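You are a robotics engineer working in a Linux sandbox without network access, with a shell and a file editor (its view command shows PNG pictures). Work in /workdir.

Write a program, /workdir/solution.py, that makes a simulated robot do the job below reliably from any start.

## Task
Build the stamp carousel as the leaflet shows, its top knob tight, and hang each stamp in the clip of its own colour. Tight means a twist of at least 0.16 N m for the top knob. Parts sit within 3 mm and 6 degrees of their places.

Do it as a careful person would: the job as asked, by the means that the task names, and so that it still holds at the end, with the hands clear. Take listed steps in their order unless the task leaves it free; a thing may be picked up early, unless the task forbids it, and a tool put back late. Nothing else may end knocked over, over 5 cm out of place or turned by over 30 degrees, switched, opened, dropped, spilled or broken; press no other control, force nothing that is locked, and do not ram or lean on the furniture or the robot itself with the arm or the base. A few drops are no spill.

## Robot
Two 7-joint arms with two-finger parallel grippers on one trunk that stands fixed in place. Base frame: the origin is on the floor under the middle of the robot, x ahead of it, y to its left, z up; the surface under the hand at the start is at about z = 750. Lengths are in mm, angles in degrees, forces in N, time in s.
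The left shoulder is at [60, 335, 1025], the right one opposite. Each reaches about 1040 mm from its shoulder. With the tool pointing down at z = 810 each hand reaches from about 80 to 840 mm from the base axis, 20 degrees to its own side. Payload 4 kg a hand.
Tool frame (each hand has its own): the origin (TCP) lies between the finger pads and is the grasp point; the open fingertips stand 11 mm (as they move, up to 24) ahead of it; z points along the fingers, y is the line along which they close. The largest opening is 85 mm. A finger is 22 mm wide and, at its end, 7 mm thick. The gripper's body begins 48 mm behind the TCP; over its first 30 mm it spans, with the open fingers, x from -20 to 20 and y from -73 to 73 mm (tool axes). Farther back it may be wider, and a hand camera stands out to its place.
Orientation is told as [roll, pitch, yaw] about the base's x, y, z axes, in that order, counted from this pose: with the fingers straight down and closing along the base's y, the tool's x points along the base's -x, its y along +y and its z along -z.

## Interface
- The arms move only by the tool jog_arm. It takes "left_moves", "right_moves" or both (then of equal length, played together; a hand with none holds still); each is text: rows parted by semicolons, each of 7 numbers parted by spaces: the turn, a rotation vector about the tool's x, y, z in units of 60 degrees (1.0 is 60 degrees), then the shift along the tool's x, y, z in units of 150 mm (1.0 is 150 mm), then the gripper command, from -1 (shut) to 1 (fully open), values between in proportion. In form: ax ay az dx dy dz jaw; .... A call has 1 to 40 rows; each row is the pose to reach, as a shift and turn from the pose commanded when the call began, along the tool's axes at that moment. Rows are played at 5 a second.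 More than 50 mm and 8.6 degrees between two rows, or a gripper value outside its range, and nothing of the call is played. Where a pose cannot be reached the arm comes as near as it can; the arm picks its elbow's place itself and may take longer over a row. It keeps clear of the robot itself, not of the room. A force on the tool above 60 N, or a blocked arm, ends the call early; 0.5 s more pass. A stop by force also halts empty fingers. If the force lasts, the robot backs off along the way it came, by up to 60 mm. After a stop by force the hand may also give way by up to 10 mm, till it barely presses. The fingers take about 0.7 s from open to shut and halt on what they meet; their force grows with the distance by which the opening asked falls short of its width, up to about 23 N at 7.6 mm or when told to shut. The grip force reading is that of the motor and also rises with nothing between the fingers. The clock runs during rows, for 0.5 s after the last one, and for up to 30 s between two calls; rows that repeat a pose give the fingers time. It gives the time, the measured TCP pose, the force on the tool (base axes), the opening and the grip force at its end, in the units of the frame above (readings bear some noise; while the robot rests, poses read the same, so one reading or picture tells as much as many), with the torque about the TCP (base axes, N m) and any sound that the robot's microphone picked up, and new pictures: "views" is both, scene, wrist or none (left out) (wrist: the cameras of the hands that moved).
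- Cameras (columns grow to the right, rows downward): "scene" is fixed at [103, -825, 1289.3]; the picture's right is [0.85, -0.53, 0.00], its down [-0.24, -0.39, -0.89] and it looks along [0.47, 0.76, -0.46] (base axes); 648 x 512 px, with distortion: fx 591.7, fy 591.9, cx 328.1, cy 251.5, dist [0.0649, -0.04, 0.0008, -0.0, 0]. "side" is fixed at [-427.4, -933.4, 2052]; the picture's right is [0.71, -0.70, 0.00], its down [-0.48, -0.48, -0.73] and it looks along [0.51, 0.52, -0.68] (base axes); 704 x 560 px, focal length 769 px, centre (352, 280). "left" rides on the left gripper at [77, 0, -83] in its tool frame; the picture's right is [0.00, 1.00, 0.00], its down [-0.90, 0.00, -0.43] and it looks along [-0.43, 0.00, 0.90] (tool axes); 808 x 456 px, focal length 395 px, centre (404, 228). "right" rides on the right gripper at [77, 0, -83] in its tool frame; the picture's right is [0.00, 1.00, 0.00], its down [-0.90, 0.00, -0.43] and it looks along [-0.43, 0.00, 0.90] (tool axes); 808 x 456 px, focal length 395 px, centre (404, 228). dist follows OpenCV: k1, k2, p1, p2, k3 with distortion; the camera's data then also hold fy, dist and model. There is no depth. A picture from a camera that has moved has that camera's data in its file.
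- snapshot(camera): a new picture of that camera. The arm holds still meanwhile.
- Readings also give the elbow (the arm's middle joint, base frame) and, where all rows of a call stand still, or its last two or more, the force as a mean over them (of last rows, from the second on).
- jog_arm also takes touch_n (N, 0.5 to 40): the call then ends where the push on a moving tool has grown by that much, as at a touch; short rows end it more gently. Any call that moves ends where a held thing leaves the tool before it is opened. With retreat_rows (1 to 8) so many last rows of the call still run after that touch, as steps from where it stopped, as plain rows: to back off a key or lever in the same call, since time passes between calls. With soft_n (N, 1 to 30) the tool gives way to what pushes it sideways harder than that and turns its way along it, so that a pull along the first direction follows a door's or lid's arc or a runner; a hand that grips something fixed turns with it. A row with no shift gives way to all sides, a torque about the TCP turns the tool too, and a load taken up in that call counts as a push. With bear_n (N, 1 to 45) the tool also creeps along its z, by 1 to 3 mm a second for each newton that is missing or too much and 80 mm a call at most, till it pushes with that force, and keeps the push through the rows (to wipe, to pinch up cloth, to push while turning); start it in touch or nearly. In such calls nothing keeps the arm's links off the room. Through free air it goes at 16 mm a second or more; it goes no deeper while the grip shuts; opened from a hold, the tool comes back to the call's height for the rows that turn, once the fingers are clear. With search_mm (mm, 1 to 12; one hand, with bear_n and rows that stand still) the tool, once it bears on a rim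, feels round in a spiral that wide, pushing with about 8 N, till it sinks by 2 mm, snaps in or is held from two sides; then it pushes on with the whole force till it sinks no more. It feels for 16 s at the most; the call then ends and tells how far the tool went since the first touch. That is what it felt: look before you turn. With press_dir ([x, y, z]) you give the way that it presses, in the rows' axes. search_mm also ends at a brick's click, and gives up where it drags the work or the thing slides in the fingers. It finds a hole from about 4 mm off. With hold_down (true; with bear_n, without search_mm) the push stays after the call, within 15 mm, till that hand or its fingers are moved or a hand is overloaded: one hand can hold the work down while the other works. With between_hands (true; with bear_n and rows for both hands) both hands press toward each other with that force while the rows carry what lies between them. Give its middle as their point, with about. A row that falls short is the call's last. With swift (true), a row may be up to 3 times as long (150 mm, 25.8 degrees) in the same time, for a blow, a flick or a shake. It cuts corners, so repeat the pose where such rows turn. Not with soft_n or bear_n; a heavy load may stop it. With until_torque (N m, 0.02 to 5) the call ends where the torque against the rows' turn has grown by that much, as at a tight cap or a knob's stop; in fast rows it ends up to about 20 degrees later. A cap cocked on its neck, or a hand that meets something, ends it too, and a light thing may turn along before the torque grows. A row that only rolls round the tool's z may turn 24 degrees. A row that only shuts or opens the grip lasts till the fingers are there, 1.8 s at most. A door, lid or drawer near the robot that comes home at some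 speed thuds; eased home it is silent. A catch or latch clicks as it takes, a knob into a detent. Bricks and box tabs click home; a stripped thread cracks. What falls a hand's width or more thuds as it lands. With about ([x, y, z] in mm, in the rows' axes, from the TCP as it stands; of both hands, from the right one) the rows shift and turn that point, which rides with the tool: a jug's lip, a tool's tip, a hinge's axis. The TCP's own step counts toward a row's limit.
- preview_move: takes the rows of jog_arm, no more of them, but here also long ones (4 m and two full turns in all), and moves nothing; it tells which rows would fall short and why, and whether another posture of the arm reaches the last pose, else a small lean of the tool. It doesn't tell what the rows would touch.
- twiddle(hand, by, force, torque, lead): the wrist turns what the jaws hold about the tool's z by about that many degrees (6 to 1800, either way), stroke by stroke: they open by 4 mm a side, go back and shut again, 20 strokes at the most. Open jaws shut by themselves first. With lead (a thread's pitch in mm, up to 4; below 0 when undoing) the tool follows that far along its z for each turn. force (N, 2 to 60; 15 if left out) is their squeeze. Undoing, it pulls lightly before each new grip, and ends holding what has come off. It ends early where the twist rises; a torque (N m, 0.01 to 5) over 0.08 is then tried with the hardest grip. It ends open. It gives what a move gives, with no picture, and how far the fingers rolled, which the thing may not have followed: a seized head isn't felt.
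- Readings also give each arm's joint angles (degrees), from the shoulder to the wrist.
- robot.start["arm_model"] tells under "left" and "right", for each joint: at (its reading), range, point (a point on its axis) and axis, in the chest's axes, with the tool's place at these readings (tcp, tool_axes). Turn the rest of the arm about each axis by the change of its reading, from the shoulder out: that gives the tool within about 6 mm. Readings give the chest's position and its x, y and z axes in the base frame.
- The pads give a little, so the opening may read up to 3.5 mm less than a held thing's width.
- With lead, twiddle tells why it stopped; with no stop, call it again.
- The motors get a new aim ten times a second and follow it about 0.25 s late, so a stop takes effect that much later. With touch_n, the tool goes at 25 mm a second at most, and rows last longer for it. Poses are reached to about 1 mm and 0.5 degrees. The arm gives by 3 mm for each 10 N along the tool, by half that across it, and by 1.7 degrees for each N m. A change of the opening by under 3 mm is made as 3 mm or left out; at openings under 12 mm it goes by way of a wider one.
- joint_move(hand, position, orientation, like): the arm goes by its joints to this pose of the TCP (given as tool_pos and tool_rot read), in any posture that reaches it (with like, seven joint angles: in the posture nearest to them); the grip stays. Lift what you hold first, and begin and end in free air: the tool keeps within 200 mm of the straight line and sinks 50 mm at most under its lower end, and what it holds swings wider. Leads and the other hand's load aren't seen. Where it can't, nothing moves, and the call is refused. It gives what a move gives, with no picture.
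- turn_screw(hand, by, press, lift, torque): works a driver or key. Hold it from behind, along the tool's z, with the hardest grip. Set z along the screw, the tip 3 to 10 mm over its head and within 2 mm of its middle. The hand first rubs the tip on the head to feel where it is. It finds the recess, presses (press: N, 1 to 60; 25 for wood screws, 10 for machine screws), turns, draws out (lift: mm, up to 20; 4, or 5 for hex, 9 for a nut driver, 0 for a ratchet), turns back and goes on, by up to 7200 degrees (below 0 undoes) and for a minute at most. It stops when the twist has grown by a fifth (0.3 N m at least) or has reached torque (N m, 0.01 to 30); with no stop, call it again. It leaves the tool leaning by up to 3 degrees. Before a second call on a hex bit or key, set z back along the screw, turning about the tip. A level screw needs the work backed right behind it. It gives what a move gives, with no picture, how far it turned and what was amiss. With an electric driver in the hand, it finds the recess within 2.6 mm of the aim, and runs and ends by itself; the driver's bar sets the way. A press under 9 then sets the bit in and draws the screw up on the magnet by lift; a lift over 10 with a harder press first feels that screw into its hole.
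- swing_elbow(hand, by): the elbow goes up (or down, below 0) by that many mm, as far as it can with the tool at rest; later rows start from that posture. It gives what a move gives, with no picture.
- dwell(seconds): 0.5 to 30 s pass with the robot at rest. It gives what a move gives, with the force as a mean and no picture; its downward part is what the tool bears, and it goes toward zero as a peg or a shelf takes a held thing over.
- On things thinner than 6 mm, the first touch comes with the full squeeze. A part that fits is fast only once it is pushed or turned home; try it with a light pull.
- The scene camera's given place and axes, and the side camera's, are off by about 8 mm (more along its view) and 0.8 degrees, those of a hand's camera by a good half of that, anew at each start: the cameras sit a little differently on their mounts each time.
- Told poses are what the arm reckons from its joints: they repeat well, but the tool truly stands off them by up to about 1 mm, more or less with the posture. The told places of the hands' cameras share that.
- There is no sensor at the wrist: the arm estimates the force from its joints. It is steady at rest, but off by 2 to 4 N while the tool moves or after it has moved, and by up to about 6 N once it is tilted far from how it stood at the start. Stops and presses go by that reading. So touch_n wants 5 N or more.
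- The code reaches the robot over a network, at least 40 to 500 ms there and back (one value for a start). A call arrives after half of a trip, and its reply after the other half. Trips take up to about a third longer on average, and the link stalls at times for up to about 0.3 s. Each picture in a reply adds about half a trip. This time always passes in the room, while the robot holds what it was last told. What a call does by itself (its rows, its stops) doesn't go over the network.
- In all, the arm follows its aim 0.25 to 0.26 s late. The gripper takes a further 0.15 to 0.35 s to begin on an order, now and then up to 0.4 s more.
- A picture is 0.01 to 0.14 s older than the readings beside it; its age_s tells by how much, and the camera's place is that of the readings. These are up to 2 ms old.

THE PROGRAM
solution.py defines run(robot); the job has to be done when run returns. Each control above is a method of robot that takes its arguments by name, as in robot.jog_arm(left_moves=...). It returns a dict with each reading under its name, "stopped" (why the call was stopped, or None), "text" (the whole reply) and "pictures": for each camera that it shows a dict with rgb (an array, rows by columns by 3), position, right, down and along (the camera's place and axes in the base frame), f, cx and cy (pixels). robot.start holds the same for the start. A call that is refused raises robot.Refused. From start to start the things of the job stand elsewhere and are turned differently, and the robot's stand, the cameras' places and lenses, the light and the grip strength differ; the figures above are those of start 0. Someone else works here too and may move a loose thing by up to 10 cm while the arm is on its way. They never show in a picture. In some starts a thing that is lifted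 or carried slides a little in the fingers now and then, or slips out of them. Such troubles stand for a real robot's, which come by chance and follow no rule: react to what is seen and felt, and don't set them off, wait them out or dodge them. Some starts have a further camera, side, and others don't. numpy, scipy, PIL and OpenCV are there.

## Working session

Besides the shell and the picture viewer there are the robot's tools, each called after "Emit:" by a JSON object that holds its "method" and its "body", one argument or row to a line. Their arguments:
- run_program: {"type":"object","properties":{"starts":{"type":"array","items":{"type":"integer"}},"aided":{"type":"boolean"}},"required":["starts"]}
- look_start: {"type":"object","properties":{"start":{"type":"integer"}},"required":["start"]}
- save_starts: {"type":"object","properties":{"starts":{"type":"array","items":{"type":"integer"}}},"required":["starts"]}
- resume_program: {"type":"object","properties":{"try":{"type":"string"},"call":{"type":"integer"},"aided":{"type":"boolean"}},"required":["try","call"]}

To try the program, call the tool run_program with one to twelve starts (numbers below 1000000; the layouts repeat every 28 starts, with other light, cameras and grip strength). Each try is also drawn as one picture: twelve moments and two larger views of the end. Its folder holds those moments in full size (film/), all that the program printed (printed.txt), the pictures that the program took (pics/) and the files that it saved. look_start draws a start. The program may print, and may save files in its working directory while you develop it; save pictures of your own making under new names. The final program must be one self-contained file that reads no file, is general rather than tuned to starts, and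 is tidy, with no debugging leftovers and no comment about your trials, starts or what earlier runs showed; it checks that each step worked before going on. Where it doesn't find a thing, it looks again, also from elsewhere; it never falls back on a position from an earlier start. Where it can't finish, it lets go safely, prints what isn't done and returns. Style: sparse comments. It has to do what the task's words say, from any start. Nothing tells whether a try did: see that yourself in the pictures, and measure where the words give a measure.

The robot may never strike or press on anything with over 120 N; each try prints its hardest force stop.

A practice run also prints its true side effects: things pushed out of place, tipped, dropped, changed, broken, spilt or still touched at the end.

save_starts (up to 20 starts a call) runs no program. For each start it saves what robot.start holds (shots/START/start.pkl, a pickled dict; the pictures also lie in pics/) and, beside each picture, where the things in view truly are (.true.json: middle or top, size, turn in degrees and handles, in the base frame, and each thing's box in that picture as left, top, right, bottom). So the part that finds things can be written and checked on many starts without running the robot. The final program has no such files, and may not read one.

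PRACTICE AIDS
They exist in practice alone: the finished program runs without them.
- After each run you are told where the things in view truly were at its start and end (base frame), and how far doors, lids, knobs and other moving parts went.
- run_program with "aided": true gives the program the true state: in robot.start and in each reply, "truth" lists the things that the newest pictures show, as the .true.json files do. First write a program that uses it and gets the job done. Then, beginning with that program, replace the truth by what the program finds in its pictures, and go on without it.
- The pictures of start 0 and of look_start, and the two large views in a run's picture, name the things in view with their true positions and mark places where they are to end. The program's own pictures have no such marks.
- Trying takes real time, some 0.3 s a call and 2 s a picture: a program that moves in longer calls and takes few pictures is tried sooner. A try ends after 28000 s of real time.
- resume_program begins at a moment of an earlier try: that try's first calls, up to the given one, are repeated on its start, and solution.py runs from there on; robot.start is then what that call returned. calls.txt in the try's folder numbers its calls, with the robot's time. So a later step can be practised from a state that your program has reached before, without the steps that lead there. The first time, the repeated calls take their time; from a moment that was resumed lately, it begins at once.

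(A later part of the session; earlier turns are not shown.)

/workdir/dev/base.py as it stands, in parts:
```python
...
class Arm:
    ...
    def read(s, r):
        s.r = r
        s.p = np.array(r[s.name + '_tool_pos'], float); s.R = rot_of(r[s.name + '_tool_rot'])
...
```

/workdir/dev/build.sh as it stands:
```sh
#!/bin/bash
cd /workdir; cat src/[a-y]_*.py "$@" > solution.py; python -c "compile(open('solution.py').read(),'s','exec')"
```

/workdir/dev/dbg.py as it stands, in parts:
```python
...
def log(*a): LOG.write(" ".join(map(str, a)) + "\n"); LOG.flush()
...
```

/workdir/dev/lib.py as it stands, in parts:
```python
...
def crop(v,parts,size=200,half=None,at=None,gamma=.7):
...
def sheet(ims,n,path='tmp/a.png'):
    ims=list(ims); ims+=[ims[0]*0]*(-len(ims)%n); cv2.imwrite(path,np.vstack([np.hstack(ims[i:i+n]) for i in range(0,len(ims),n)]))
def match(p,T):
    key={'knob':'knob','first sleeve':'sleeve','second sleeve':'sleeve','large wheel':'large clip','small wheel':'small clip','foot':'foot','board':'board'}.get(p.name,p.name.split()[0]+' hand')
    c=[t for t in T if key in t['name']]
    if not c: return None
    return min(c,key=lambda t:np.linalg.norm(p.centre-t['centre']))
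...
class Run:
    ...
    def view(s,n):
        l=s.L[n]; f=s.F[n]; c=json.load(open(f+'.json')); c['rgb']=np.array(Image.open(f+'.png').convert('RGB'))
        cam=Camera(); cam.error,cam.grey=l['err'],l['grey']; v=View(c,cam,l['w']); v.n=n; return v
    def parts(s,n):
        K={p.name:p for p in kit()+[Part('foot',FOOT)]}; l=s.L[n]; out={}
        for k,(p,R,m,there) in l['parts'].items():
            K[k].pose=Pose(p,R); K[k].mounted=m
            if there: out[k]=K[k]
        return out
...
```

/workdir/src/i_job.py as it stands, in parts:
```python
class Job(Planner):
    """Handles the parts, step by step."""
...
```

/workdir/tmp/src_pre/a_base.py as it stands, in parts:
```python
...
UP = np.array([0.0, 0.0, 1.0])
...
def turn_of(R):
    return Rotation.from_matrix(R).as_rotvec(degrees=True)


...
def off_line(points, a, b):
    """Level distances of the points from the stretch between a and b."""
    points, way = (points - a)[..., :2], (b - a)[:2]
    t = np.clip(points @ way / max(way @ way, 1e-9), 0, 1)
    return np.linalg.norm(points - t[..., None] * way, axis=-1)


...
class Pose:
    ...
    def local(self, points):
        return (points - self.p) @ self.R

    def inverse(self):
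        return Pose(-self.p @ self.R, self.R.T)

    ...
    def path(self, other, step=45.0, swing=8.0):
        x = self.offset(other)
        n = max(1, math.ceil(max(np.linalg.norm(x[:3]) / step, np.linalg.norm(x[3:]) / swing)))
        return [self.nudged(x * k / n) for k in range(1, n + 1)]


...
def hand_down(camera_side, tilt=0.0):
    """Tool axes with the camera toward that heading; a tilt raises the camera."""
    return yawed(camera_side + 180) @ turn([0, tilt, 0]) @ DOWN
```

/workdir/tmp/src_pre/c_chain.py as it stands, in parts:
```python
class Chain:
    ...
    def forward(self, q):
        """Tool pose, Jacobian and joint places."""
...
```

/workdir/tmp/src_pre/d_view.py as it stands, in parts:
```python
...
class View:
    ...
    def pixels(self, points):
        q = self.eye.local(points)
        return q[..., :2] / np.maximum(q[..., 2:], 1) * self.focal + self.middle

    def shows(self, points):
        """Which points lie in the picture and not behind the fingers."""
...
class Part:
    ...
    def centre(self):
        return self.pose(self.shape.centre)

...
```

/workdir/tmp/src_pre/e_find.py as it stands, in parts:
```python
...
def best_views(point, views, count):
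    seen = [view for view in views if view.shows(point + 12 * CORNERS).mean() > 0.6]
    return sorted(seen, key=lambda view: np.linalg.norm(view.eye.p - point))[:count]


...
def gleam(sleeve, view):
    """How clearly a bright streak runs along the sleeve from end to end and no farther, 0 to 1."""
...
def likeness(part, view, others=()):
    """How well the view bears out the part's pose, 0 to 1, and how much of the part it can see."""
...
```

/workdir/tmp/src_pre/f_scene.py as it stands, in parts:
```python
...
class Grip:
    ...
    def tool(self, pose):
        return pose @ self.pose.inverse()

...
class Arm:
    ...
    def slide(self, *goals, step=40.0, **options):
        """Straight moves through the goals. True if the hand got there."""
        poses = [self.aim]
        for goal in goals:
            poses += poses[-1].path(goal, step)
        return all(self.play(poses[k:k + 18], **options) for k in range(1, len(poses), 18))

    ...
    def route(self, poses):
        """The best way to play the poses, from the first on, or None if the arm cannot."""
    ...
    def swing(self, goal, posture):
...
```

View /workdir/runs/023_start12/film.png

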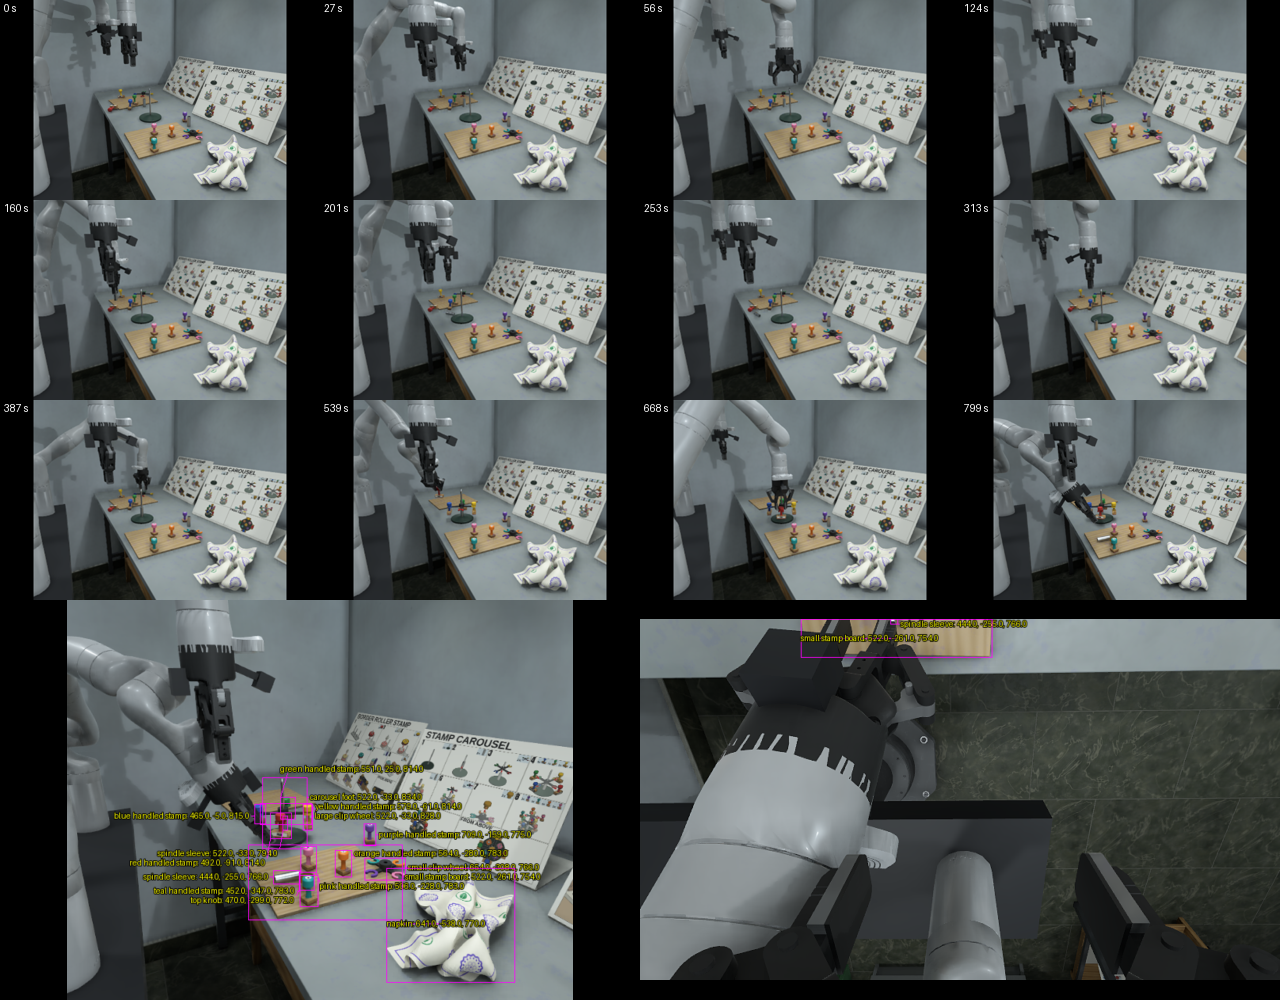

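```bash
cd /workdir && for s in 8 9 6; do echo "------ $s"; awk '/INJ drop/{f=1} f' runs/023_start$s/log.txt | grep -v "^#\|    hold\|    foot\|REFUSED" | sed 's/cpu [0-9]* wall [0-9]*//' | cut -c1-130 | uniq -c | head -90; done
```

```text
------ 8
      1 INJ drop first sleeve 53.98 [510.7 -38.7 962.3]
      1 == hunt 
      1     found first sleeve [ 586.8 -164.3  765.2] lean 90 yaw 3 0.83 label 0.00
      1 == make_room 
      1 == pick first sleeve right lean 90 tilt 58 cam -60  [ 586.8 -164.3  765.2]
      1     moved [-0.9  1.5  0.6  0.2  0.3 -0.1]
      1 == put_down 
      1 == pick first sleeve right lean 0 tilt 0 cam 100  [ 474.9 -165.5  785.3]
      1     moved [-0.4  1.3 -0.4 -0.1  0.   2.8]
      1 == approach 
      1 !! approach: the first sleeve slipped out of the fingers
      1 == hunt 
      1     seated first sleeve False 0.09 [475.5  -2.5 935.6] lean 0.2 yaw 136.5
      1     found first sleeve [386.4 -52.3 758.7] lean 90 yaw -87 0.72 label 0.00
      1 == make_room 
      1 == pick first sleeve left lean 90 tilt 45 cam 81  [386.4 -52.3 758.7]
      1     moved [ 0.7  1.1 -0.6  0.4 -0.   0.1]
      1 !! make_room: the first sleeve slipped out of the fingers
      1 == hunt 
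      1     found first sleeve [390.7 -18.6 757.7] lean 90 yaw 52 0.87 label 0.00
      1 == make_room 
      1 == pick first sleeve left lean 90 tilt 90 cam -96  [390.7 -18.6 757.7]
      1     moved [ 0.3  0.2  0.1  0.2  0.1 -0.7]
      1 == put_down 
      1 == make_room 
      1 == pick first sleeve left lean 90 tilt 58 cam 15  [460.  150.  758.2]
      1     moved [ 0.4  0.1 -0.3  0.  -0.3 -0.1]
      1 == put_down 
      1 == pick first sleeve left lean 0 tilt 0 cam -146  [460.2 150.5 776.1]
      1     moved [-0.6 -0.3 -0.3 -0.  -0.1 -0.5]
      1 == approach 
      1 == slip_on 
      1     seated first sleeve True 0.79 [474.5   0.6 768.7] lean 0.4 yaw -130.2
      1 == pick large wheel left lean 0 tilt 0 cam -64  [628.4 397.5 766. ]
      1     moved [ 0.3 -0.1  0.2  0.1 -0.1 -0. ]
      1 == approach 
      1 == slip_on 
      1     seated large wheel True 0.78 [474.3   0.3 819.5] lean 0.1 yaw -153.2
      1 == pick green stamp left lean 0 tilt 0 cam 142  [452.7 331.2 787.2]
      1     moved [ 0.3 -0.4 -0.9 -0.1 -0.  -0.2]
      1 == approach 
      1 == hang 
      1 INJ stamp askew green stamp
      1     seated green stamp True 0.75 [530.1  28.6 780.2] lean 1.6 yaw 129.8
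      1 == pick blue stamp left lean 0 tilt 0 cam 126  [426.7 255.4 787.1]
      1     moved [ 0.3 -0.3 -0.8 -0.1  0.   0.5]
      1 == approach 
      1 !! approach: the way for the blue stamp has changed
      1 == approach 
      1 INJ drop blue stamp 0.35 [437.2  74.1 824.2]
      1 == hunt 
      1     seated blue stamp False 0.08 [437.3  74.2 794.2] lean 0.3 yaw -153.5
      1     found blue stamp [440.8  43.2 768.4] lean 70 yaw -166 0.77 label 20.00
      1 == make_room 
      1 == drag 
      1 == pick blue stamp left lean 70 tilt 95 cam -60 PINCH [440.8  43.2 768.4]
      1     moved [ 0.   0.  -0.4 -0.1  0.6 -0.2]
      1 == hunt 
      1     found blue stamp [397.1 117.2 761. ] lean 87 yaw -166 0.78 label 20.00
      1 == make_room 
      1 == pick blue stamp left lean 87 tilt 90 cam -76  [397.1 117.2 761. ]
      1     moved [-0.6  1.3 -1.5  0.1 -0.3 -0. ]
      1 == put_down 
      1 == make_room 
      1 == pick blue stamp left lean 87 tilt 45 cam 19  [475.1 180.  759.7]
      1     moved [ 1.7  0.7  1.   1.  -1.  -0.2]
      1 == put_down 
      1 == pick blue stamp left lean 0 tilt 0 cam -102  [475.7 180.1 779.4]
      1     moved [-0.1  0.6 -0.8  0.2 -0.   0.1]
      1 == approach 
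      1 == hang 
      1     seated blue stamp True 0.78 [448.1  57.7 781.2] lean 1.4 yaw -154.8
      1 == pick red stamp left lean 0 tilt 0 cam -8  [503.2 411.5 787.2]
      1     moved [ 0.1  0.  -0.3 -0.   0.1  0.5]
      1 == approach 
      1 == hang 
      1     seated red stamp True 0.78 [416.6 -27.8 786.6] lean 1.3 yaw -65.0
      1 == pick yellow stamp left lean 0 tilt 0 cam 91  [371.4 430.5 779.3]
      1     moved [ 0.3 -0.5 -1.  -0.1 -0.   0.2]
      1 == approach 
      1 == hang 
      1     seated yellow stamp True 0.77 [501.9 -55.1 784.4] lean 2.1 yaw 25.9
      1 == inspect 
      1 == find_carousel 
      1     seated green stamp True 0.78 [533.2  30.1 783.7] lean 2.8 yaw 128.5
      1     seated blue stamp True 0.81 [447.9  60.5 783.5] lean 3.5 yaw -154.3
      1     seated red stamp True 0.81 [416.5 -25.7 783.5] lean 2.4 yaw -64.8
      1     seated yellow stamp True 0.75 [501.9 -55.2 783.5] lean 2.7 yaw 26.0
      1 == pick green stamp left lean 3 tilt 0 cam 53  [532.4  28.9 813.7]
      1     moved [-0.3 -0.2  0.  -0.3  0.5 -0.6]
------ 9
      1 INJ drop large wheel 13.45 [441.7 -52.3 944.6]
      1 == hunt 
      1     seated large wheel False 0.06 [441.7 -52.3 936.1] lean 0.1 yaw -119.8
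      1     found large wheel NOT
      1     seated large wheel False 0.10 [441.7 -52.3 936.1] lean 0.1 yaw -119.8
      1     found large wheel NOT
      1     seated large wheel False 0.00 [441.7 -52.3 936.1] lean 0.1 yaw -119.8
      1     found large wheel NOT
      1 == find_carousel 
      1     seated large wheel False 0.05 [441.7 -52.3 936.1] lean 0.1 yaw -119.8
      1 == find_carousel 
      1     seated large wheel False 0.05 [441.7 -52.3 936.1] lean 0.1 yaw -119.8
      1 == hunt 
      1     seated large wheel False 0.05 [441.7 -52.3 936.1] lean 0.1 yaw -119.8
      1     found large wheel NOT
      1     seated large wheel False 0.10 [441.7 -52.3 936.1] lean 0.1 yaw -119.8
      1     found large wheel NOT
      1     seated large wheel False 0.00 [441.7 -52.3 936.1] lean 0.1 yaw -119.8
      1     found large wheel NOT
      1 == find_carousel 
      1     seated large wheel False 0.05 [441.7 -52.3 936.1] lean 0.1 yaw -119.8
      1 == hunt 
      1     seated large wheel False 0.06 [441.7 -52.3 936.1] lean 0.1 yaw -119.8
      1     found large wheel NOT
      1     seated large wheel False 0.13 [441.7 -52.3 936.1] lean 0.1 yaw -119.8
      1     found large wheel NOT
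      1     seated large wheel False 0.00 [441.7 -52.3 936.1] lean 0.1 yaw -119.8
      1     found large wheel NOT
      1 == find_carousel 
      1     seated large wheel False 0.05 [441.7 -52.3 936.1] lean 0.1 yaw -119.8
      1 == find_carousel 
      1     seated large wheel False 0.06 [441.7 -52.3 936.1] lean 0.1 yaw -119.8
      1 == hunt 
      1     seated large wheel False 0.07 [441.7 -52.3 936.1] lean 0.1 yaw -119.8
      1     found large wheel NOT
      1     seated large wheel False 0.22 [441.7 -52.3 936.1] lean 0.1 yaw -119.8
      1     found large wheel NOT
      1     seated large wheel False 0.00 [441.7 -52.3 936.1] lean 0.1 yaw -119.8
      1     found large wheel NOT
      1 == find_carousel 
      1     seated large wheel False 0.05 [441.7 -52.3 936.1] lean 0.1 yaw -119.8
      1 == hunt 
      1     seated large wheel False 0.06 [441.7 -52.3 936.1] lean 0.1 yaw -119.8
      1     found large wheel NOT
      1     seated large wheel False 0.15 [441.7 -52.3 936.1] lean 0.1 yaw -119.8
      1     found large wheel NOT
      1     seated large wheel False 0.00 [441.7 -52.3 936.1] lean 0.1 yaw -119.8
      1     found large wheel NOT
      1 == find_carousel 
      1     seated large wheel False 0.07 [441.7 -52.3 936.1] lean 0.1 yaw -119.8
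      1 == finish 
      1 END t 932 calls 277 
------ 6
      1 INJ drop yellow stamp 0.55 [449.  -66.9 823.1]
      1 == hunt 
      1     seated yellow stamp False 0.04 [449.1 -67.  793.1] lean 0.2 yaw -0.3
      1     found yellow stamp [ 463.9 -151.4  760.3] lean 89 yaw 53 0.83 label 20.00
      1 == make_room 
      1 == drag 
      1 == pick yellow stamp right lean 89 tilt 106 cam -120 PINCH [ 463.9 -151.4  760.3]
      1     moved [ 0.   0.3 -0.7  0.5 -0.4  0.4]
      1 == hunt 
      1     found yellow stamp [ 531.6 -211.3  768.1] lean 88 yaw 59 0.82 label 20.00
      1 == make_room 
      1 == pick yellow stamp right lean 88 tilt -58 cam 149  [ 531.6 -211.3  768.1]
      1     moved [-0.1 -0.  -0.9 -1.   0.1  0.3]
      1 == put_down 
      1 == pick yellow stamp right lean 0 tilt 0 cam -85  [ 519.9 -211.   787.1]
      1     moved [ 0.4 -0.1 -1.7  0.2  0.   0.2]
      1 == approach 
      1 == hang 
      1 INJ stamp askew yellow stamp
      1     seated yellow stamp True 0.69 [449.6 -52.9 779.3] lean 1.8 yaw 10.5
      1 == pick green stamp left lean 0 tilt 0 cam 70  [307.5 156.3 779.5]
      1     moved [ 0.5  0.2 -1.   0.   0.1 -0.1]
      1 == approach 
      1 == hang 
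      1     seated green stamp True 0.75 [510.6   9.6 781.4] lean 2.9 yaw 89.6
      1 == pick red stamp left lean 0 tilt 0 cam -31  [392.2 179.6 787.3]
      1     moved [-0.   0.5 -1.3  0.1  0.1 -0.4]
      1 == approach 
      1 == hang 
      1     seated red stamp True 0.77 [387.2  10.4 785.4] lean 1.7 yaw -90.0
      1 == make_room 
      1 == pick blue stamp left lean 88 tilt 90 cam 79  [370.1 373.4 761.4]
      1     moved [ 0.3 -0.7 -1.8 -0.1 -0.6 -0.1]
      1 == put_down 
      1 == make_room 
      1 == pick blue stamp left lean 88 tilt 45 cam -43  [505.9 314.6 767.5]
      1     moved [ 1.9 -2.  -1.  -2.9 -3.  -0.1]
      1 == put_down 
      1 == pick blue stamp left lean 0 tilt 0 cam -101  [504.5 312.3 787.8]
      1     moved [-0.2 -0.3 -1.1  0.1  0.   0.2]
      1 == approach 
      1 == hang 
      1     seated blue stamp True 0.76 [449.4  74.  783.8] lean 0.9 yaw 179.9
      1 == inspect 
      1 == find_carousel 
      1     seated yellow stamp True 0.77 [449.7 -56.  782.7] lean 2.3 yaw 11.6
      1     seated green stamp True 0.77 [513.2   8.3 783. ] lean 2.3 yaw 90.1
      1     seated red stamp True 0.82 [387.    7.9 783.7] lean 3.0 yaw -89.5
      1     seated blue stamp True 0.81 [449.3  74.2 783.4] lean 0.3 yaw 180.0
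      1 == pick yellow stamp right lean 2 tilt 0 cam 102  [449.6 -54.8 812.7]
      1     moved [ 0.6 -1.4 -0.4 -0.  -0.1 -0.3]
      1     seated yellow stamp True 0.69 [449.6 -53.  783.2] lean 1.4 yaw 1.1
      1 == make_room 
      1 == pick second sleeve left lean 91 tilt 58 cam 12  [301.1 229.3 758.6]
      1     moved [ 0.8 -0.2 -0.5 -0.3 -0.2 -0.1]
      1 == put_down 
      1 == pick second sleeve left lean 0 tilt 0 cam -135  [475.7 165.5 784. ]
      1     moved [-0.8  0.  -0.4  0.1  0.   1.6]
      1 == approach 
      1 INJ drop second sleeve 12.22 [460.6   3.1 961.4]
      1 == hunt 
      1     seated second sleeve False 0.11 [460.7   3.1 935.4] lean 0.2 yaw -133.9
      1     found second sleeve [515.9 -76.7 756.6] lean 90 yaw -99 0.88 label 0.00
      1 == make_room 
      1 == pick second sleeve right lean 90 tilt -90 cam 87  [515.9 -76.7 756.6]
      1     moved [ 0.  -1.1  0.2 -1.   0.1  0.1]
      1 == put_down 
      1 == make_room 
      1 == pick second sleeve right lean 89 tilt 90 cam -55  [ 504.9 -134.2  757.6]
      1     doubted ['second sleeve']
      1 !! pick: the second sleeve is no longer where it was
      1 == hunt 
      1     found second sleeve [ 505.  -134.2  757.1] lean 90 yaw -30 0.72 label 0.00
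      1 == make_room 
      1 == pick second sleeve right lean 90 tilt 90 cam -56  [ 505.  -134.2  757.1]
      1     doubted ['second sleeve']
      1 !! pick: the second sleeve is no longer where it was
      1 == hunt 
      1     found second sleeve [ 505.  -134.4  757.1] lean 90 yaw 30 0.72 label 0.00
      1 == make_room 
      1 == pick second sleeve right lean 90 tilt -90 cam 124  [ 505.  -134.4  757.1]
      1     moved [-0.4  0.  -0.1 -0.4 -0.2  0.5]
      1 == put_down 
      1 == make_room 
      1 == pick second sleeve right lean 90 tilt 58 cam -55  [ 504.9 -135.   758.2]
      1     moved [ 0.   0.1 -0.7  0.2 -0.1 -0.5]
      1 == put_down 
      1 == pick second sleeve right lean 0 tilt 0 cam 105  [ 505.3 -135.1  777. ]
      1     moved [ 0.2  1.1 -0.2 -0.1 -0.1  0.4]
      1 == approach 
```

```bash
cd /workdir && cat > tmp/v.py <<'EOF'
exec(open('/workdir/dev/lib.py').read())
ims=[]
for d,at,n0 in (('023_start8',(451,-175,766),480),('023_start9',(446,-97,769),110),('023_start6',(634,60,758),480)):
    R=Run(d); ns=[n for n in R.L if n>n0]; V=[R.view(n) for n in ns[:14]]; at=np.array(at,float)
    V=best_views(at,V,4); print(d,[v.n for v in V])
    for v in V:
        c=v.pixels(at); h=95*v.focal/v.eye.local(at)[2]; s=160/h
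        ims.append(cv2.warpAffine((255*(v.rgb/255.)**.7).astype(np.uint8),np.array([[s,0,160-c[0]*s],[0,s,160-c[1]*s]]),(320,320),flags=cv2.INTER_CUBIC)[...,::-1])
sheet(ims,4)
EOF
python tmp/v.py
```

```text
023_start8 [508, 510, 496, 514]
023_start9 [122, 124, 116, 128]
023_start6 [497, 503, 501, 491]
```

View /workdir/tmp/a.png

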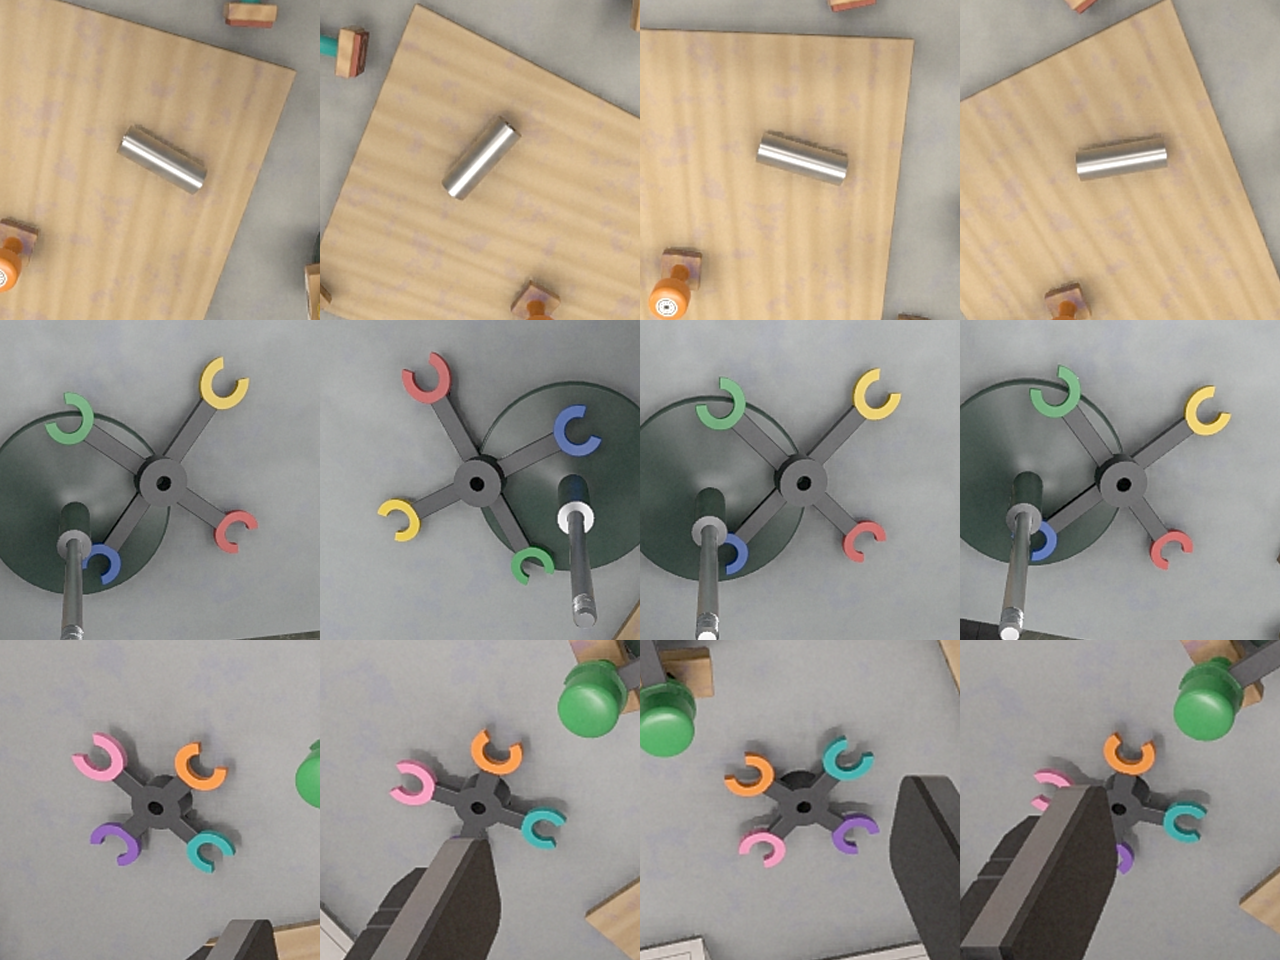

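```bash
cd /workdir && awk '/INJ drop second/{f=1} f' runs/023_start8/log.txt | grep -v "^#\|    hold\|REFUSED" | sed 's/cpu [0-9]* wall [0-9]*//' | cut -c1-130 | uniq -c | head -30; echo; awk '/INJ drop small/{f=1} f' runs/023_start6/log.txt | grep -v "^#\|    hold\|REFUSED\|  foot" | sed 's/cpu [0-9]* wall [0-9]*//' | cut -c1-130 | uniq -c | head -24; grep -n "INJ" runs/023_start6/log.txt;  awk '/INJ drop/{exit} 1' runs/023_start12/log.txt | grep -v "^#\|    hold\|REFUSED\|found" | sed 's/cpu [0-9]* wall [0-9]*//' | cut -c1-130 | head -30
```

```text
      1 INJ drop second sleeve 32.28 [460.1 -27.9 962. ]
      1 == hunt 
      1     foot True 0.78 [474.3   0.3 750.5] [-0.4 -0.1 -0.1] | l 0.72 yaw -154.1 lean 0.1
      1     seated second sleeve False 0.09 [460.2 -27.9 936. ] lean 0.1 yaw -132.4
      1     found second sleeve [436.6 -85.7 757.7] lean 90 yaw -112 0.75 label 0.00
      1 == make_room 
      1 == drag 
      1 == pick second sleeve right lean 90 tilt -90 cam -105 PINCH [436.6 -85.7 757.7]
      1     moved [ 0.   0.4  0.5  0.3 -0.2 -0.1]
      1 == hunt 
      1     foot True 0.75 [474.2   0.7 750.6] [-0.1  0.4  0.1] | l 0.79 yaw -154.1 lean 0.1
      1     found second sleeve [ 452.6 -174.4  758.2] lean 90 yaw 86 0.75 label 0.00
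      1 == make_room 
      1 == drag 
      1 !! make_room: there is no way to take the second sleeve
      1 == hunt 
      1     foot True 0.75 [474.1   0.6 750.2] [-0.1 -0.2 -0.4] | l 0.79 yaw -154.0 lean 0.1
      1     found second sleeve [ 451.9 -174.7  760.7] lean 90 yaw -52 0.78 label 0.00
      1 == make_room 
      1 == drag 
      1 !! make_room: there is no way to take the second sleeve
      1 == hunt 
      1     foot True 0.72 [474.4   0.5 750.7] [ 0.3 -0.1  0.5] | l 0.79 yaw -154.2 lean 0.4
      1     found second sleeve [ 452.5 -175.7  758.2] lean 90 yaw -119 0.73 label 0.00
      1 == make_room 
      1 == drag 
      1 !! make_room: there is no way to take the second sleeve
      1 == hunt 
      1     foot True 0.73 [474.3   0.5 750.8] [-0.1 -0.   0.1] | l 0.79 yaw -154.1 lean 0.3
      1     found second sleeve [ 452.4 -175.3  758.6] lean 90 yaw -108 0.72 label 0.00

      1 INJ drop small wheel 22.91 [466.7  24.9 944. ]
      1 == hunt 
      1     seated small wheel False 0.04 [466.6  25.  935.5] lean 0.2 yaw -134.9
      1     found small wheel NOT
      1     seated small wheel False 0.17 [466.6  25.  935.5] lean 0.2 yaw -134.9
      1     found small wheel NOT
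      1     seated small wheel False 0.00 [466.6  25.  935.5] lean 0.2 yaw -134.9
      1     found small wheel NOT
      1 == find_carousel 
      1     seated small wheel False 0.02 [466.6  25.  935.5] lean 0.2 yaw -134.9
      1 == find_carousel 
      1     seated small wheel False 0.05 [466.6  25.  935.5] lean 0.2 yaw -134.9
      1 == hunt 
      1     seated small wheel False 0.02 [466.6  25.  935.5] lean 0.2 yaw -134.9
      1     found small wheel NOT
      1     seated small wheel False 0.15 [466.6  25.  935.5] lean 0.2 yaw -134.9
      1     found small wheel NOT
      1     seated small wheel False 0.00 [466.6  25.  935.5] lean 0.2 yaw -134.9
      1     found small wheel [635.2  62.5 768.1] lean 0 yaw 130 0.60 label 0.00
      1 == pick small wheel left lean 0 tilt 0 cam -35  [635.2  62.5 768.1]
      1 !! pick: the small wheel could not be taken
      1 == hunt 
      3     found small wheel NOT
      1 == find_carousel 
49:INJ plan ['yellow stamp', 'second sleeve', 'knob', 'orange stamp', 'small wheel']
106:INJ drop yellow stamp 0.55 [449.  -66.9 823.1]
186:INJ stamp askew yellow stamp
386:INJ drop second sleeve 12.22 [460.6   3.1 961.4]
531:INJ drop small wheel 22.91 [466.7  24.9 944. ]
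    cal [[3.28, -0.7, 2.16, 0.01, -0.18, -0.15], [-3.59, -0.83, -9.86, -0.11, -0.68, 0.47]] foot [566.2 -39.7 750.7] cloth 468
== prepare 
== move_foot 
== pick foot right lean 0 tilt 0 cam -122  [566.3 -39.4 834.4]
    moved [-0.1  0.1 -0.4  0.1 -0.1  0.8]
    foot True 0.75 [474.9  -0.1 750.5] [0.1 0.1 0.5]
== pick first sleeve left lean 0 tilt 0 cam -55  [603.7 141.5 775.6]
    moved [-0.1  0.1  0.5 -0.  -0.  -1.9]
== approach 
    foot False 0.06 [476.   -0.9 750.5] [ 1.1 -0.8 -0. ]
== find_carousel 
    foot False 0.05 [477.   -2.2 750.6] [ 1.  -1.2  0.1]
    foot True 0.75 [522.3 -34.3 749.9] [ 0. -0. -0.]
!! approach: the carousel was not seen in its place
== prepare 
== put_down 
== pick first sleeve right lean 0 tilt 0 cam 25  [414.9  74.9 776.9]
    moved [-0.8  1.4 -0.1 -0.1  0.   2.3]
== approach 
!! approach: the first sleeve slipped out of the fingers
== hunt 
    foot True 0.80 [522.4 -34.1 750.4] [0.1 0.2 0.5]
== make_room 
== pick first sleeve left lean 90 tilt -90 cam 128  [484.6  54.5 757.1]
    moved [-0.1 -0.   0.6 -0.7 -0.6  0.2]
== put_down 
== make_room 
== pick first sleeve right lean 90 tilt -58 cam 104  [415.5  74.7 758.3]
    moved [-1.   0.7  0.2 -0.2 -0.   0.9]
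== put_down 
```

```bash
cd /workdir && grep -B4 "doubted \['second" runs/023_start6/log.txt | cut -c1-120; cat > tmp/v.py <<'EOF'
exec(open('/workdir/dev/lib.py').read())
R=Run('023_start6'); L=open(R.d+'/log.txt').read().split('\n'); ims=[]
ns=[]
for i,l in enumerate(L):
    if 'doubted' in l:
        n=int(re.match(r'#(\d+)',L[i-1]).group(1))+1; ns+=[k for k in R.L if n-4<=k<=n]
for n in ns:
    v=R.view(n); P=R.parts(n); p=P['second sleeve']; print(n,likeness(p,v,list(P.values())),gleam(p,v),p.centre)
    ims+=[crop(v,[p],300,half=50)]
sheet(ims,len(ims))
EOF
python tmp/v.py
```

```text
== make_room cpu 64 wall 857
== pick second sleeve right lean 89 tilt 90 cam -55  [ 504.9 -134.2  757.6]
#357 641 r jog_ [ 513.3 -148.1  865. ] miss [-0.1 -0.8 -0. ] 0.1 F[-1  1  1] w26.7 
#358 651 r join [ 513.7 -147.   864.7] miss [-0.4 -0.2  0.1] 0.1 F[0 2 2] w26.7 
    doubted ['second sleeve']
--
    found second sleeve [ 505.  -134.2  757.1] lean 90 yaw -30 0.72 label 0.00
== make_room cpu 68 wall 897
== pick second sleeve right lean 90 tilt 90 cam -56  [ 505.  -134.2  757.1]
#367 683 r join [ 513.9 -147.4  864.6] miss [-0.3  0.3 -0.6] 0.1 F[-1  1  1] w85.2 
    doubted ['second sleeve']
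356 (0.565387844926706, np.float64(1.0)) 0.907177 [ 504.72 -134.84  757.56]
359 (0.3394226893557666, np.float64(1.0)) 0.13013649 [ 504.87 -134.2   757.57]Traceback (most recent call last):
  File "/workdir/tmp/v.py", line 8, in <module>
    v=R.view(n); P=R.parts(n); p=P['second sleeve']; print(n,likeness(p,v,list(P.values())),gleam(p,v),p.centre)
                                 ~^^^^^^^^^^^^^^^^^
KeyError: 'second sleeve'
```

View /workdir/tmp/a.png

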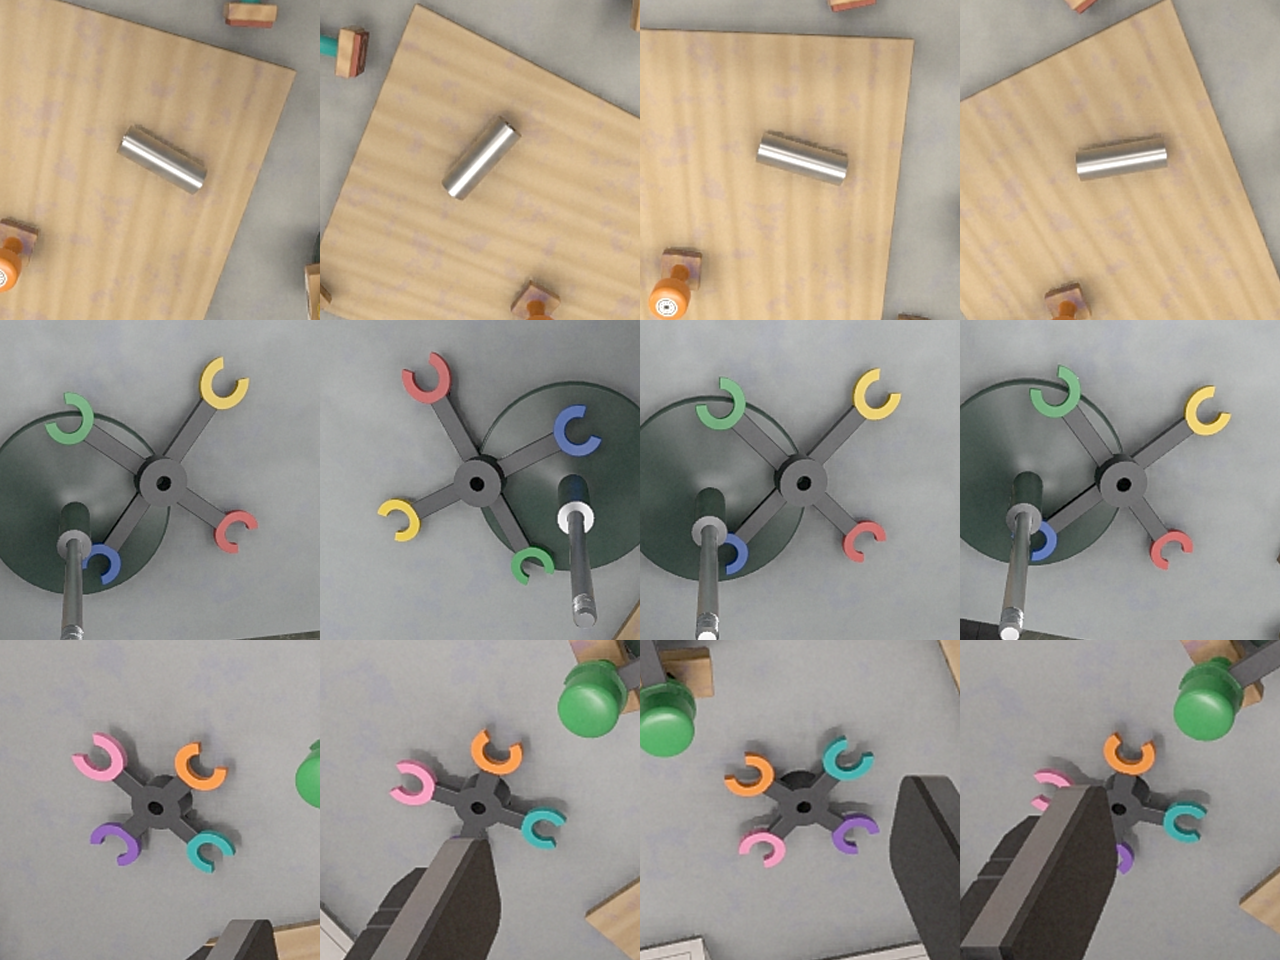

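```bash
cd /workdir && cat > tmp/v.py <<'EOF'
exec(open('/workdir/dev/lib.py').read())
R=Run('023_start6'); ims=[]
for n in R.L:
  if 350<=n<=395:
    v=R.view(n); P=R.parts(n); p=P.get('second sleeve')
    if p and not R.L[n]['held'] and v.shows(p.centre[None])[0]:
        print(n,likeness(p,v,list(P.values())),gleam(p,v),p.centre,v.eye.p); ims+=[crop(v,[p],300,half=50)]
sheet(ims,4)
EOF
python tmp/v.py
```

```text
356 (0.565387844926706, np.float64(1.0)) 0.907177 [ 504.72 -134.84  757.56] [463.01 -78.25 907.31]
359 (0.3394226893557666, np.float64(1.0)) 0.13013649 [ 504.87 -134.2   757.57] [ 562.5  -216.    951.12]
368 (0.3316917947302468, np.float64(1.0)) 0.0 [ 504.97 -134.19  757.15] [ 562.56 -217.46  949.55]
376 (0.6806377779434695, np.float64(1.0)) 1.0 [ 505.04 -134.38  757.07] [465.27 -77.62 950.07]
379 (0.6803434811491571, np.float64(1.0)) 1.0 [ 505.04 -134.38  757.07] [465.67 -77.22 906.98]
394 (0.6876874111429507, np.float64(1.0)) 1.0 [ 504.96 -134.68  758.5 ] [464.66 -76.5  906.  ]
```

View /workdir/tmp/a.png

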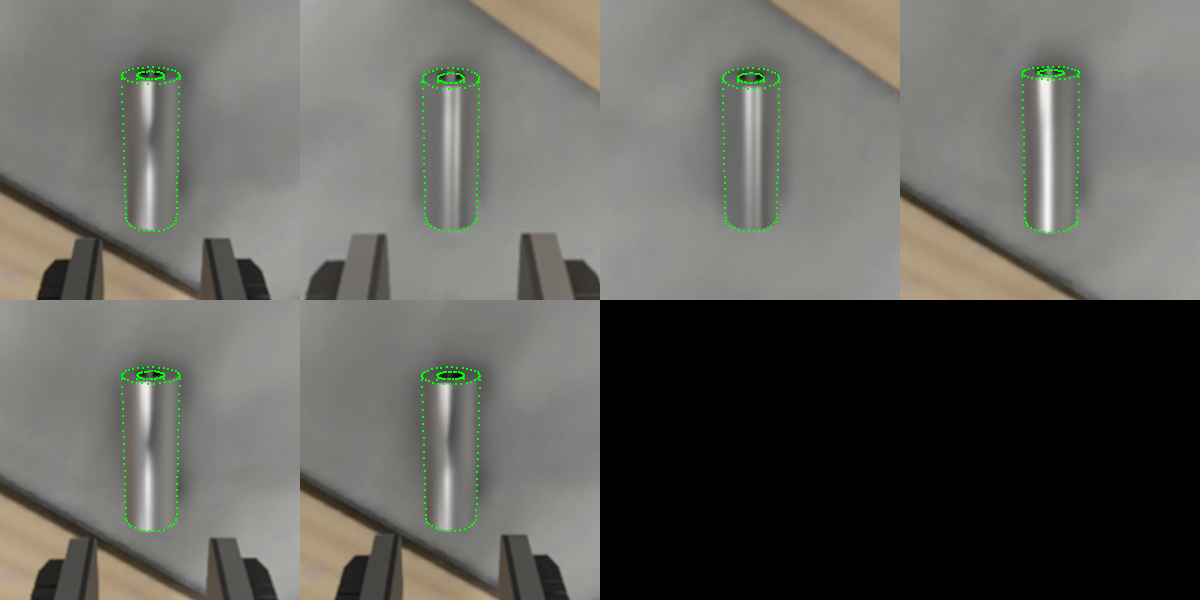

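```bash
cd /workdir && cat > dev/x_park.py <<'EOF'


def run(robot):
    np.set_printoptions(precision=1, suppress=True, linewidth=200, legacy="1.25")
    job = Job(robot); L, R = job.arms; job.scene.wall = 520; job.scene.back = 800
    def jm(arm, q):
        goal = arm.chain.forward(q)[0]
        ok = arm.swing(goal, q); return ok
    def preview(arm, goal):
        inv = arm.aim.inverse()
        rows = [[*turn_of((inv @ p).R) / 60, *(inv @ p).p / 150, arm.opening / 42.5 - 1] for p in arm.aim.path(goal, 10)]
        print(robot.preview_move(**{f"{arm.name}_moves": ";".join(" ".join(f"{v:.5f}" for v in r) for r in rows)})["text"][:700])
    print("ranges", L.chain.low, L.chain.high, L.chain.wrist)
    for name, pose in (("out", Pose((230, -520, 1100), hand_down(0))), ("high", Pose((310, -335, 1230), hand_down(0))), ("usual", Pose((310, -335, 1060), hand_down(0)))):
        r = R.route([pose]); print(name, r and r.posture)
        if not r: continue
        if name != "out": L.slide(L.aim + np.array([0, 200, 0]))
        print(" moved", jm(R, r.posture))
        if name == "out":
            low = Pose((423, -254, 915), hand_down(176, 58)); rl = L.route([low + np.array([0, 200, 0]), low]); print(rl.posture); print(jm(L, rl.posture))
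        ok = L.slide(low); print(" left there", ok, L.tool.p, L.joints)
        preview(L, low + 150 * UP)
    L.slide(L.aim + np.array([0, 200, 0]))
    jm(L, L.route([Pose((310, 335, 1230), hand_down(0))]).posture)
    rng = np.random.default_rng(int(abs(L.first.tool.p).sum()))
    for k in range(45):
        for _ in range(50):
            pose = Pose((rng.uniform(280, 560), rng.uniform(-400, 60), rng.uniform(1000, 1030)), hand_down(rng.uniform(0, 360), rng.choice([0, 0, 58, -32, 45, -45, -58, 32])))
            r = R.route([pose])
            if not r: continue
            tools = [R.chain.forward(q)[0] for q in np.linspace(R.joints, r.posture, 30)]; P = np.array([t.p for t in tools])
            sink, dev = min(P[0, 2], P[-1, 2]) - P[:, 2].min(), off_line(P, P[0], P[-1]).max()
            if sink < 48 and dev < 190 and abs(r.posture - R.joints).max() > 60: break
        q0 = R.joints.copy(); ok = jm(R, r.posture)
        print("JM", int(ok), *q0.round(1), *r.posture.round(1), *R.joints.round(1), "%.0f %.0f" % (sink, dev))
EOF
dev/build.sh dev/x_park.py
```

```text
(no output)
```

Emit:
{"method": "run_program", "body": {
  "starts": [12,19],
  "aided": true
}}

```text
start 12: the program crashed; ended at 6 s after 1 calls; force stops 0; side effects: none; picture: runs/024_start12/film.png
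truly, at the start (base frame, mm): carousel foot middle [566.0, -40.0, 834.0], turned 6.0 degrees; spindle sleeve middle [603.0, 143.0, 776.0], turned -28.0 degrees; large clip wheel middle [689.0, 383.0, 766.0], turned -117.0 degrees; red handled stamp middle [409.0, 174.0, 763.0], turned 136.0 degrees; yellow handled stamp middle [521.0, 389.0, 785.0], turned -54.0 degrees; green handled stamp middle [559.0, 198.0, 788.0], turned -71.0 degrees; blue handled stamp middle [512.0, 139.0, 784.0], turned -120.0 degrees; spindle sleeve middle [695.0, -217.0, 776.0], turned 111.0 degrees; small clip wheel middle [654.0, -308.0, 766.0], turned -82.0 degrees; pink handled stamp middle [506.0, -228.0, 783.0], turned -78.0 degrees; orange handled stamp middle [564.0, -280.0, 783.0], turned 13.0 degrees; teal handled stamp middle [452.0, -347.0, 783.0], turned 13.0 degrees; purple handled stamp middle [709.0, -159.0, 775.0], turned 159.0 degrees; top knob middle [470.0, -299.0, 772.0], turned 31.0 degrees; small stamp board middle [522.0, -261.0, 754.0], turned -92.0 degrees; large stamp board middle [572.0, 275.0, 754.0], turned -84.0 degrees
truly, at the end (base frame, mm): carousel foot middle [566.0, -40.0, 834.0], turned 6.0 degrees; spindle sleeve middle [603.0, 143.0, 776.0], turned -28.0 degrees; large clip wheel middle [689.0, 383.0, 766.0], turned -117.0 degrees; red handled stamp middle [409.0, 174.0, 763.0], turned 136.0 degrees; yellow handled stamp middle [521.0, 389.0, 785.0], turned -54.0 degrees; green handled stamp middle [559.0, 198.0, 788.0], turned -71.0 degrees; blue handled stamp middle [512.0, 139.0, 784.0], turned -120.0 degrees; spindle sleeve middle [695.0, -217.0, 776.0], turned 111.0 degrees; small clip wheel middle [654.0, -308.0, 766.0], turned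 -82.0 degrees; pink handled stamp middle [506.0, -228.0, 783.0], turned -78.0 degrees; orange handled stamp middle [564.0, -280.0, 783.0], turned 13.0 degrees; teal handled stamp middle [452.0, -347.0, 783.0], turned 13.0 degrees; purple handled stamp middle [709.0, -159.0, 775.0], turned 159.0 degrees; top knob middle [470.0, -299.0, 772.0], turned 31.0 degrees; large stamp board middle [572.0, 275.0, 754.0], turned -84.0 degrees
ranges [-175. -126. -175.    2. -175. -117. -175.] [175. 126. 175. 145. 175. 117. 175.] [  -0.1    0.1 -309.5]
out [-48.4  -7.9   0.  103.8   0.   84.1  48.4]
 moved True
Traceback (most recent call last):
  File "solution.py", line 2209, in run
    low = Pose((423, -254, 915), hand_down(176, 58)); rl = L.route([low + np.array([0, 200, 0]), low]); print(rl.posture); print(jm(L, rl.posture))
                                                                                                              ^^^^^^^^^^
AttributeError: 'NoneType' object has no attribute 'posture'

start 19: the program crashed; ended at 6 s after 1 calls; force stops 0; side effects: none; picture: runs/024_start19/film.png
truly, at the start (base frame, mm): carousel foot middle [491.0, 49.0, 834.0], turned -115.0 degrees; spindle sleeve middle [505.0, 230.0, 784.0], turned -67.0 degrees; large clip wheel middle [515.0, 379.0, 766.0], turned 1.0 degrees; red handled stamp middle [359.0, 155.0, 762.0], turned -154.0 degrees; yellow handled stamp middle [365.0, 370.0, 788.0], turned -132.0 degrees; green handled stamp middle [231.0, 387.0, 762.0], turned -128.0 degrees; blue handled stamp middle [391.0, 276.0, 788.0], turned 161.0 degrees; spindle sleeve middle [484.0, -242.0, 784.0], turned -30.0 degrees; small clip wheel middle [490.0, -329.0, 766.0], turned 99.0 degrees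; pink handled stamp middle [326.0, -171.0, 783.0], turned -12.0 degrees; orange handled stamp middle [336.0, -366.0, 783.0], turned -111.0 degrees; teal handled stamp middle [374.0, -142.0, 775.0], turned 120.0 degrees; purple handled stamp middle [400.0, -263.0, 783.0], turned -39.0 degrees; top knob middle [538.0, -238.0, 772.0], turned 114.0 degrees; small stamp board middle [424.0, -271.0, 754.0], turned -88.0 degrees; large stamp board middle [403.0, 299.0, 754.0], turned -98.0 degrees
truly, at the end (base frame, mm): carousel foot middle [491.0, 49.0, 834.0], turned -115.0 degrees; spindle sleeve middle [505.0, 230.0, 784.0], turned -67.0 degrees; large clip wheel middle [515.0, 379.0, 766.0], turned 1.0 degrees; red handled stamp middle [359.0, 155.0, 762.0], turned -154.0 degrees; yellow handled stamp middle [365.0, 370.0, 788.0], turned -132.0 degrees; green handled stamp middle [231.0, 387.0, 762.0], turned -128.0 degrees; blue handled stamp middle [391.0, 276.0, 788.0], turned 161.0 degrees; spindle sleeve middle [484.0, -242.0, 784.0], turned -30.0 degrees; small clip wheel middle [490.0, -329.0, 766.0], turned 99.0 degrees; pink handled stamp middle [326.0, -171.0, 783.0], turned -12.0 degrees; orange handled stamp middle [336.0, -366.0, 783.0], turned -111.0 degrees; teal handled stamp middle [374.0, -142.0, 775.0], turned 120.0 degrees; purple handled stamp middle [400.0, -263.0, 783.0], turned -39.0 degrees; top knob middle [538.0, -238.0, 772.0], turned 114.0 degrees; large stamp board middle [403.0, 299.0, 754.0], turned -98.0 degrees; leaflet middle [829.0, 235.0, 883.0], turned -90.0 degrees
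ranges [-175. -126. -175.    2. -175. -117. -175.] [175. 126. 175. 145. 175. 117. 175.] [  -0.1    0.1 -309.5]
out [-48.6  -8.    0.  103.8   0.   84.1  48.5]
 moved True
Traceback (most recent call last):
  File "solution.py", line 2209, in run
    low = Pose((423, -254, 915), hand_down(176, 58)); rl = L.route([low + np.array([0, 200, 0]), low]); print(rl.posture); print(jm(L, rl.posture))
                                                                                                              ^^^^^^^^^^
AttributeError: 'NoneType' object has no attribute 'posture'
```

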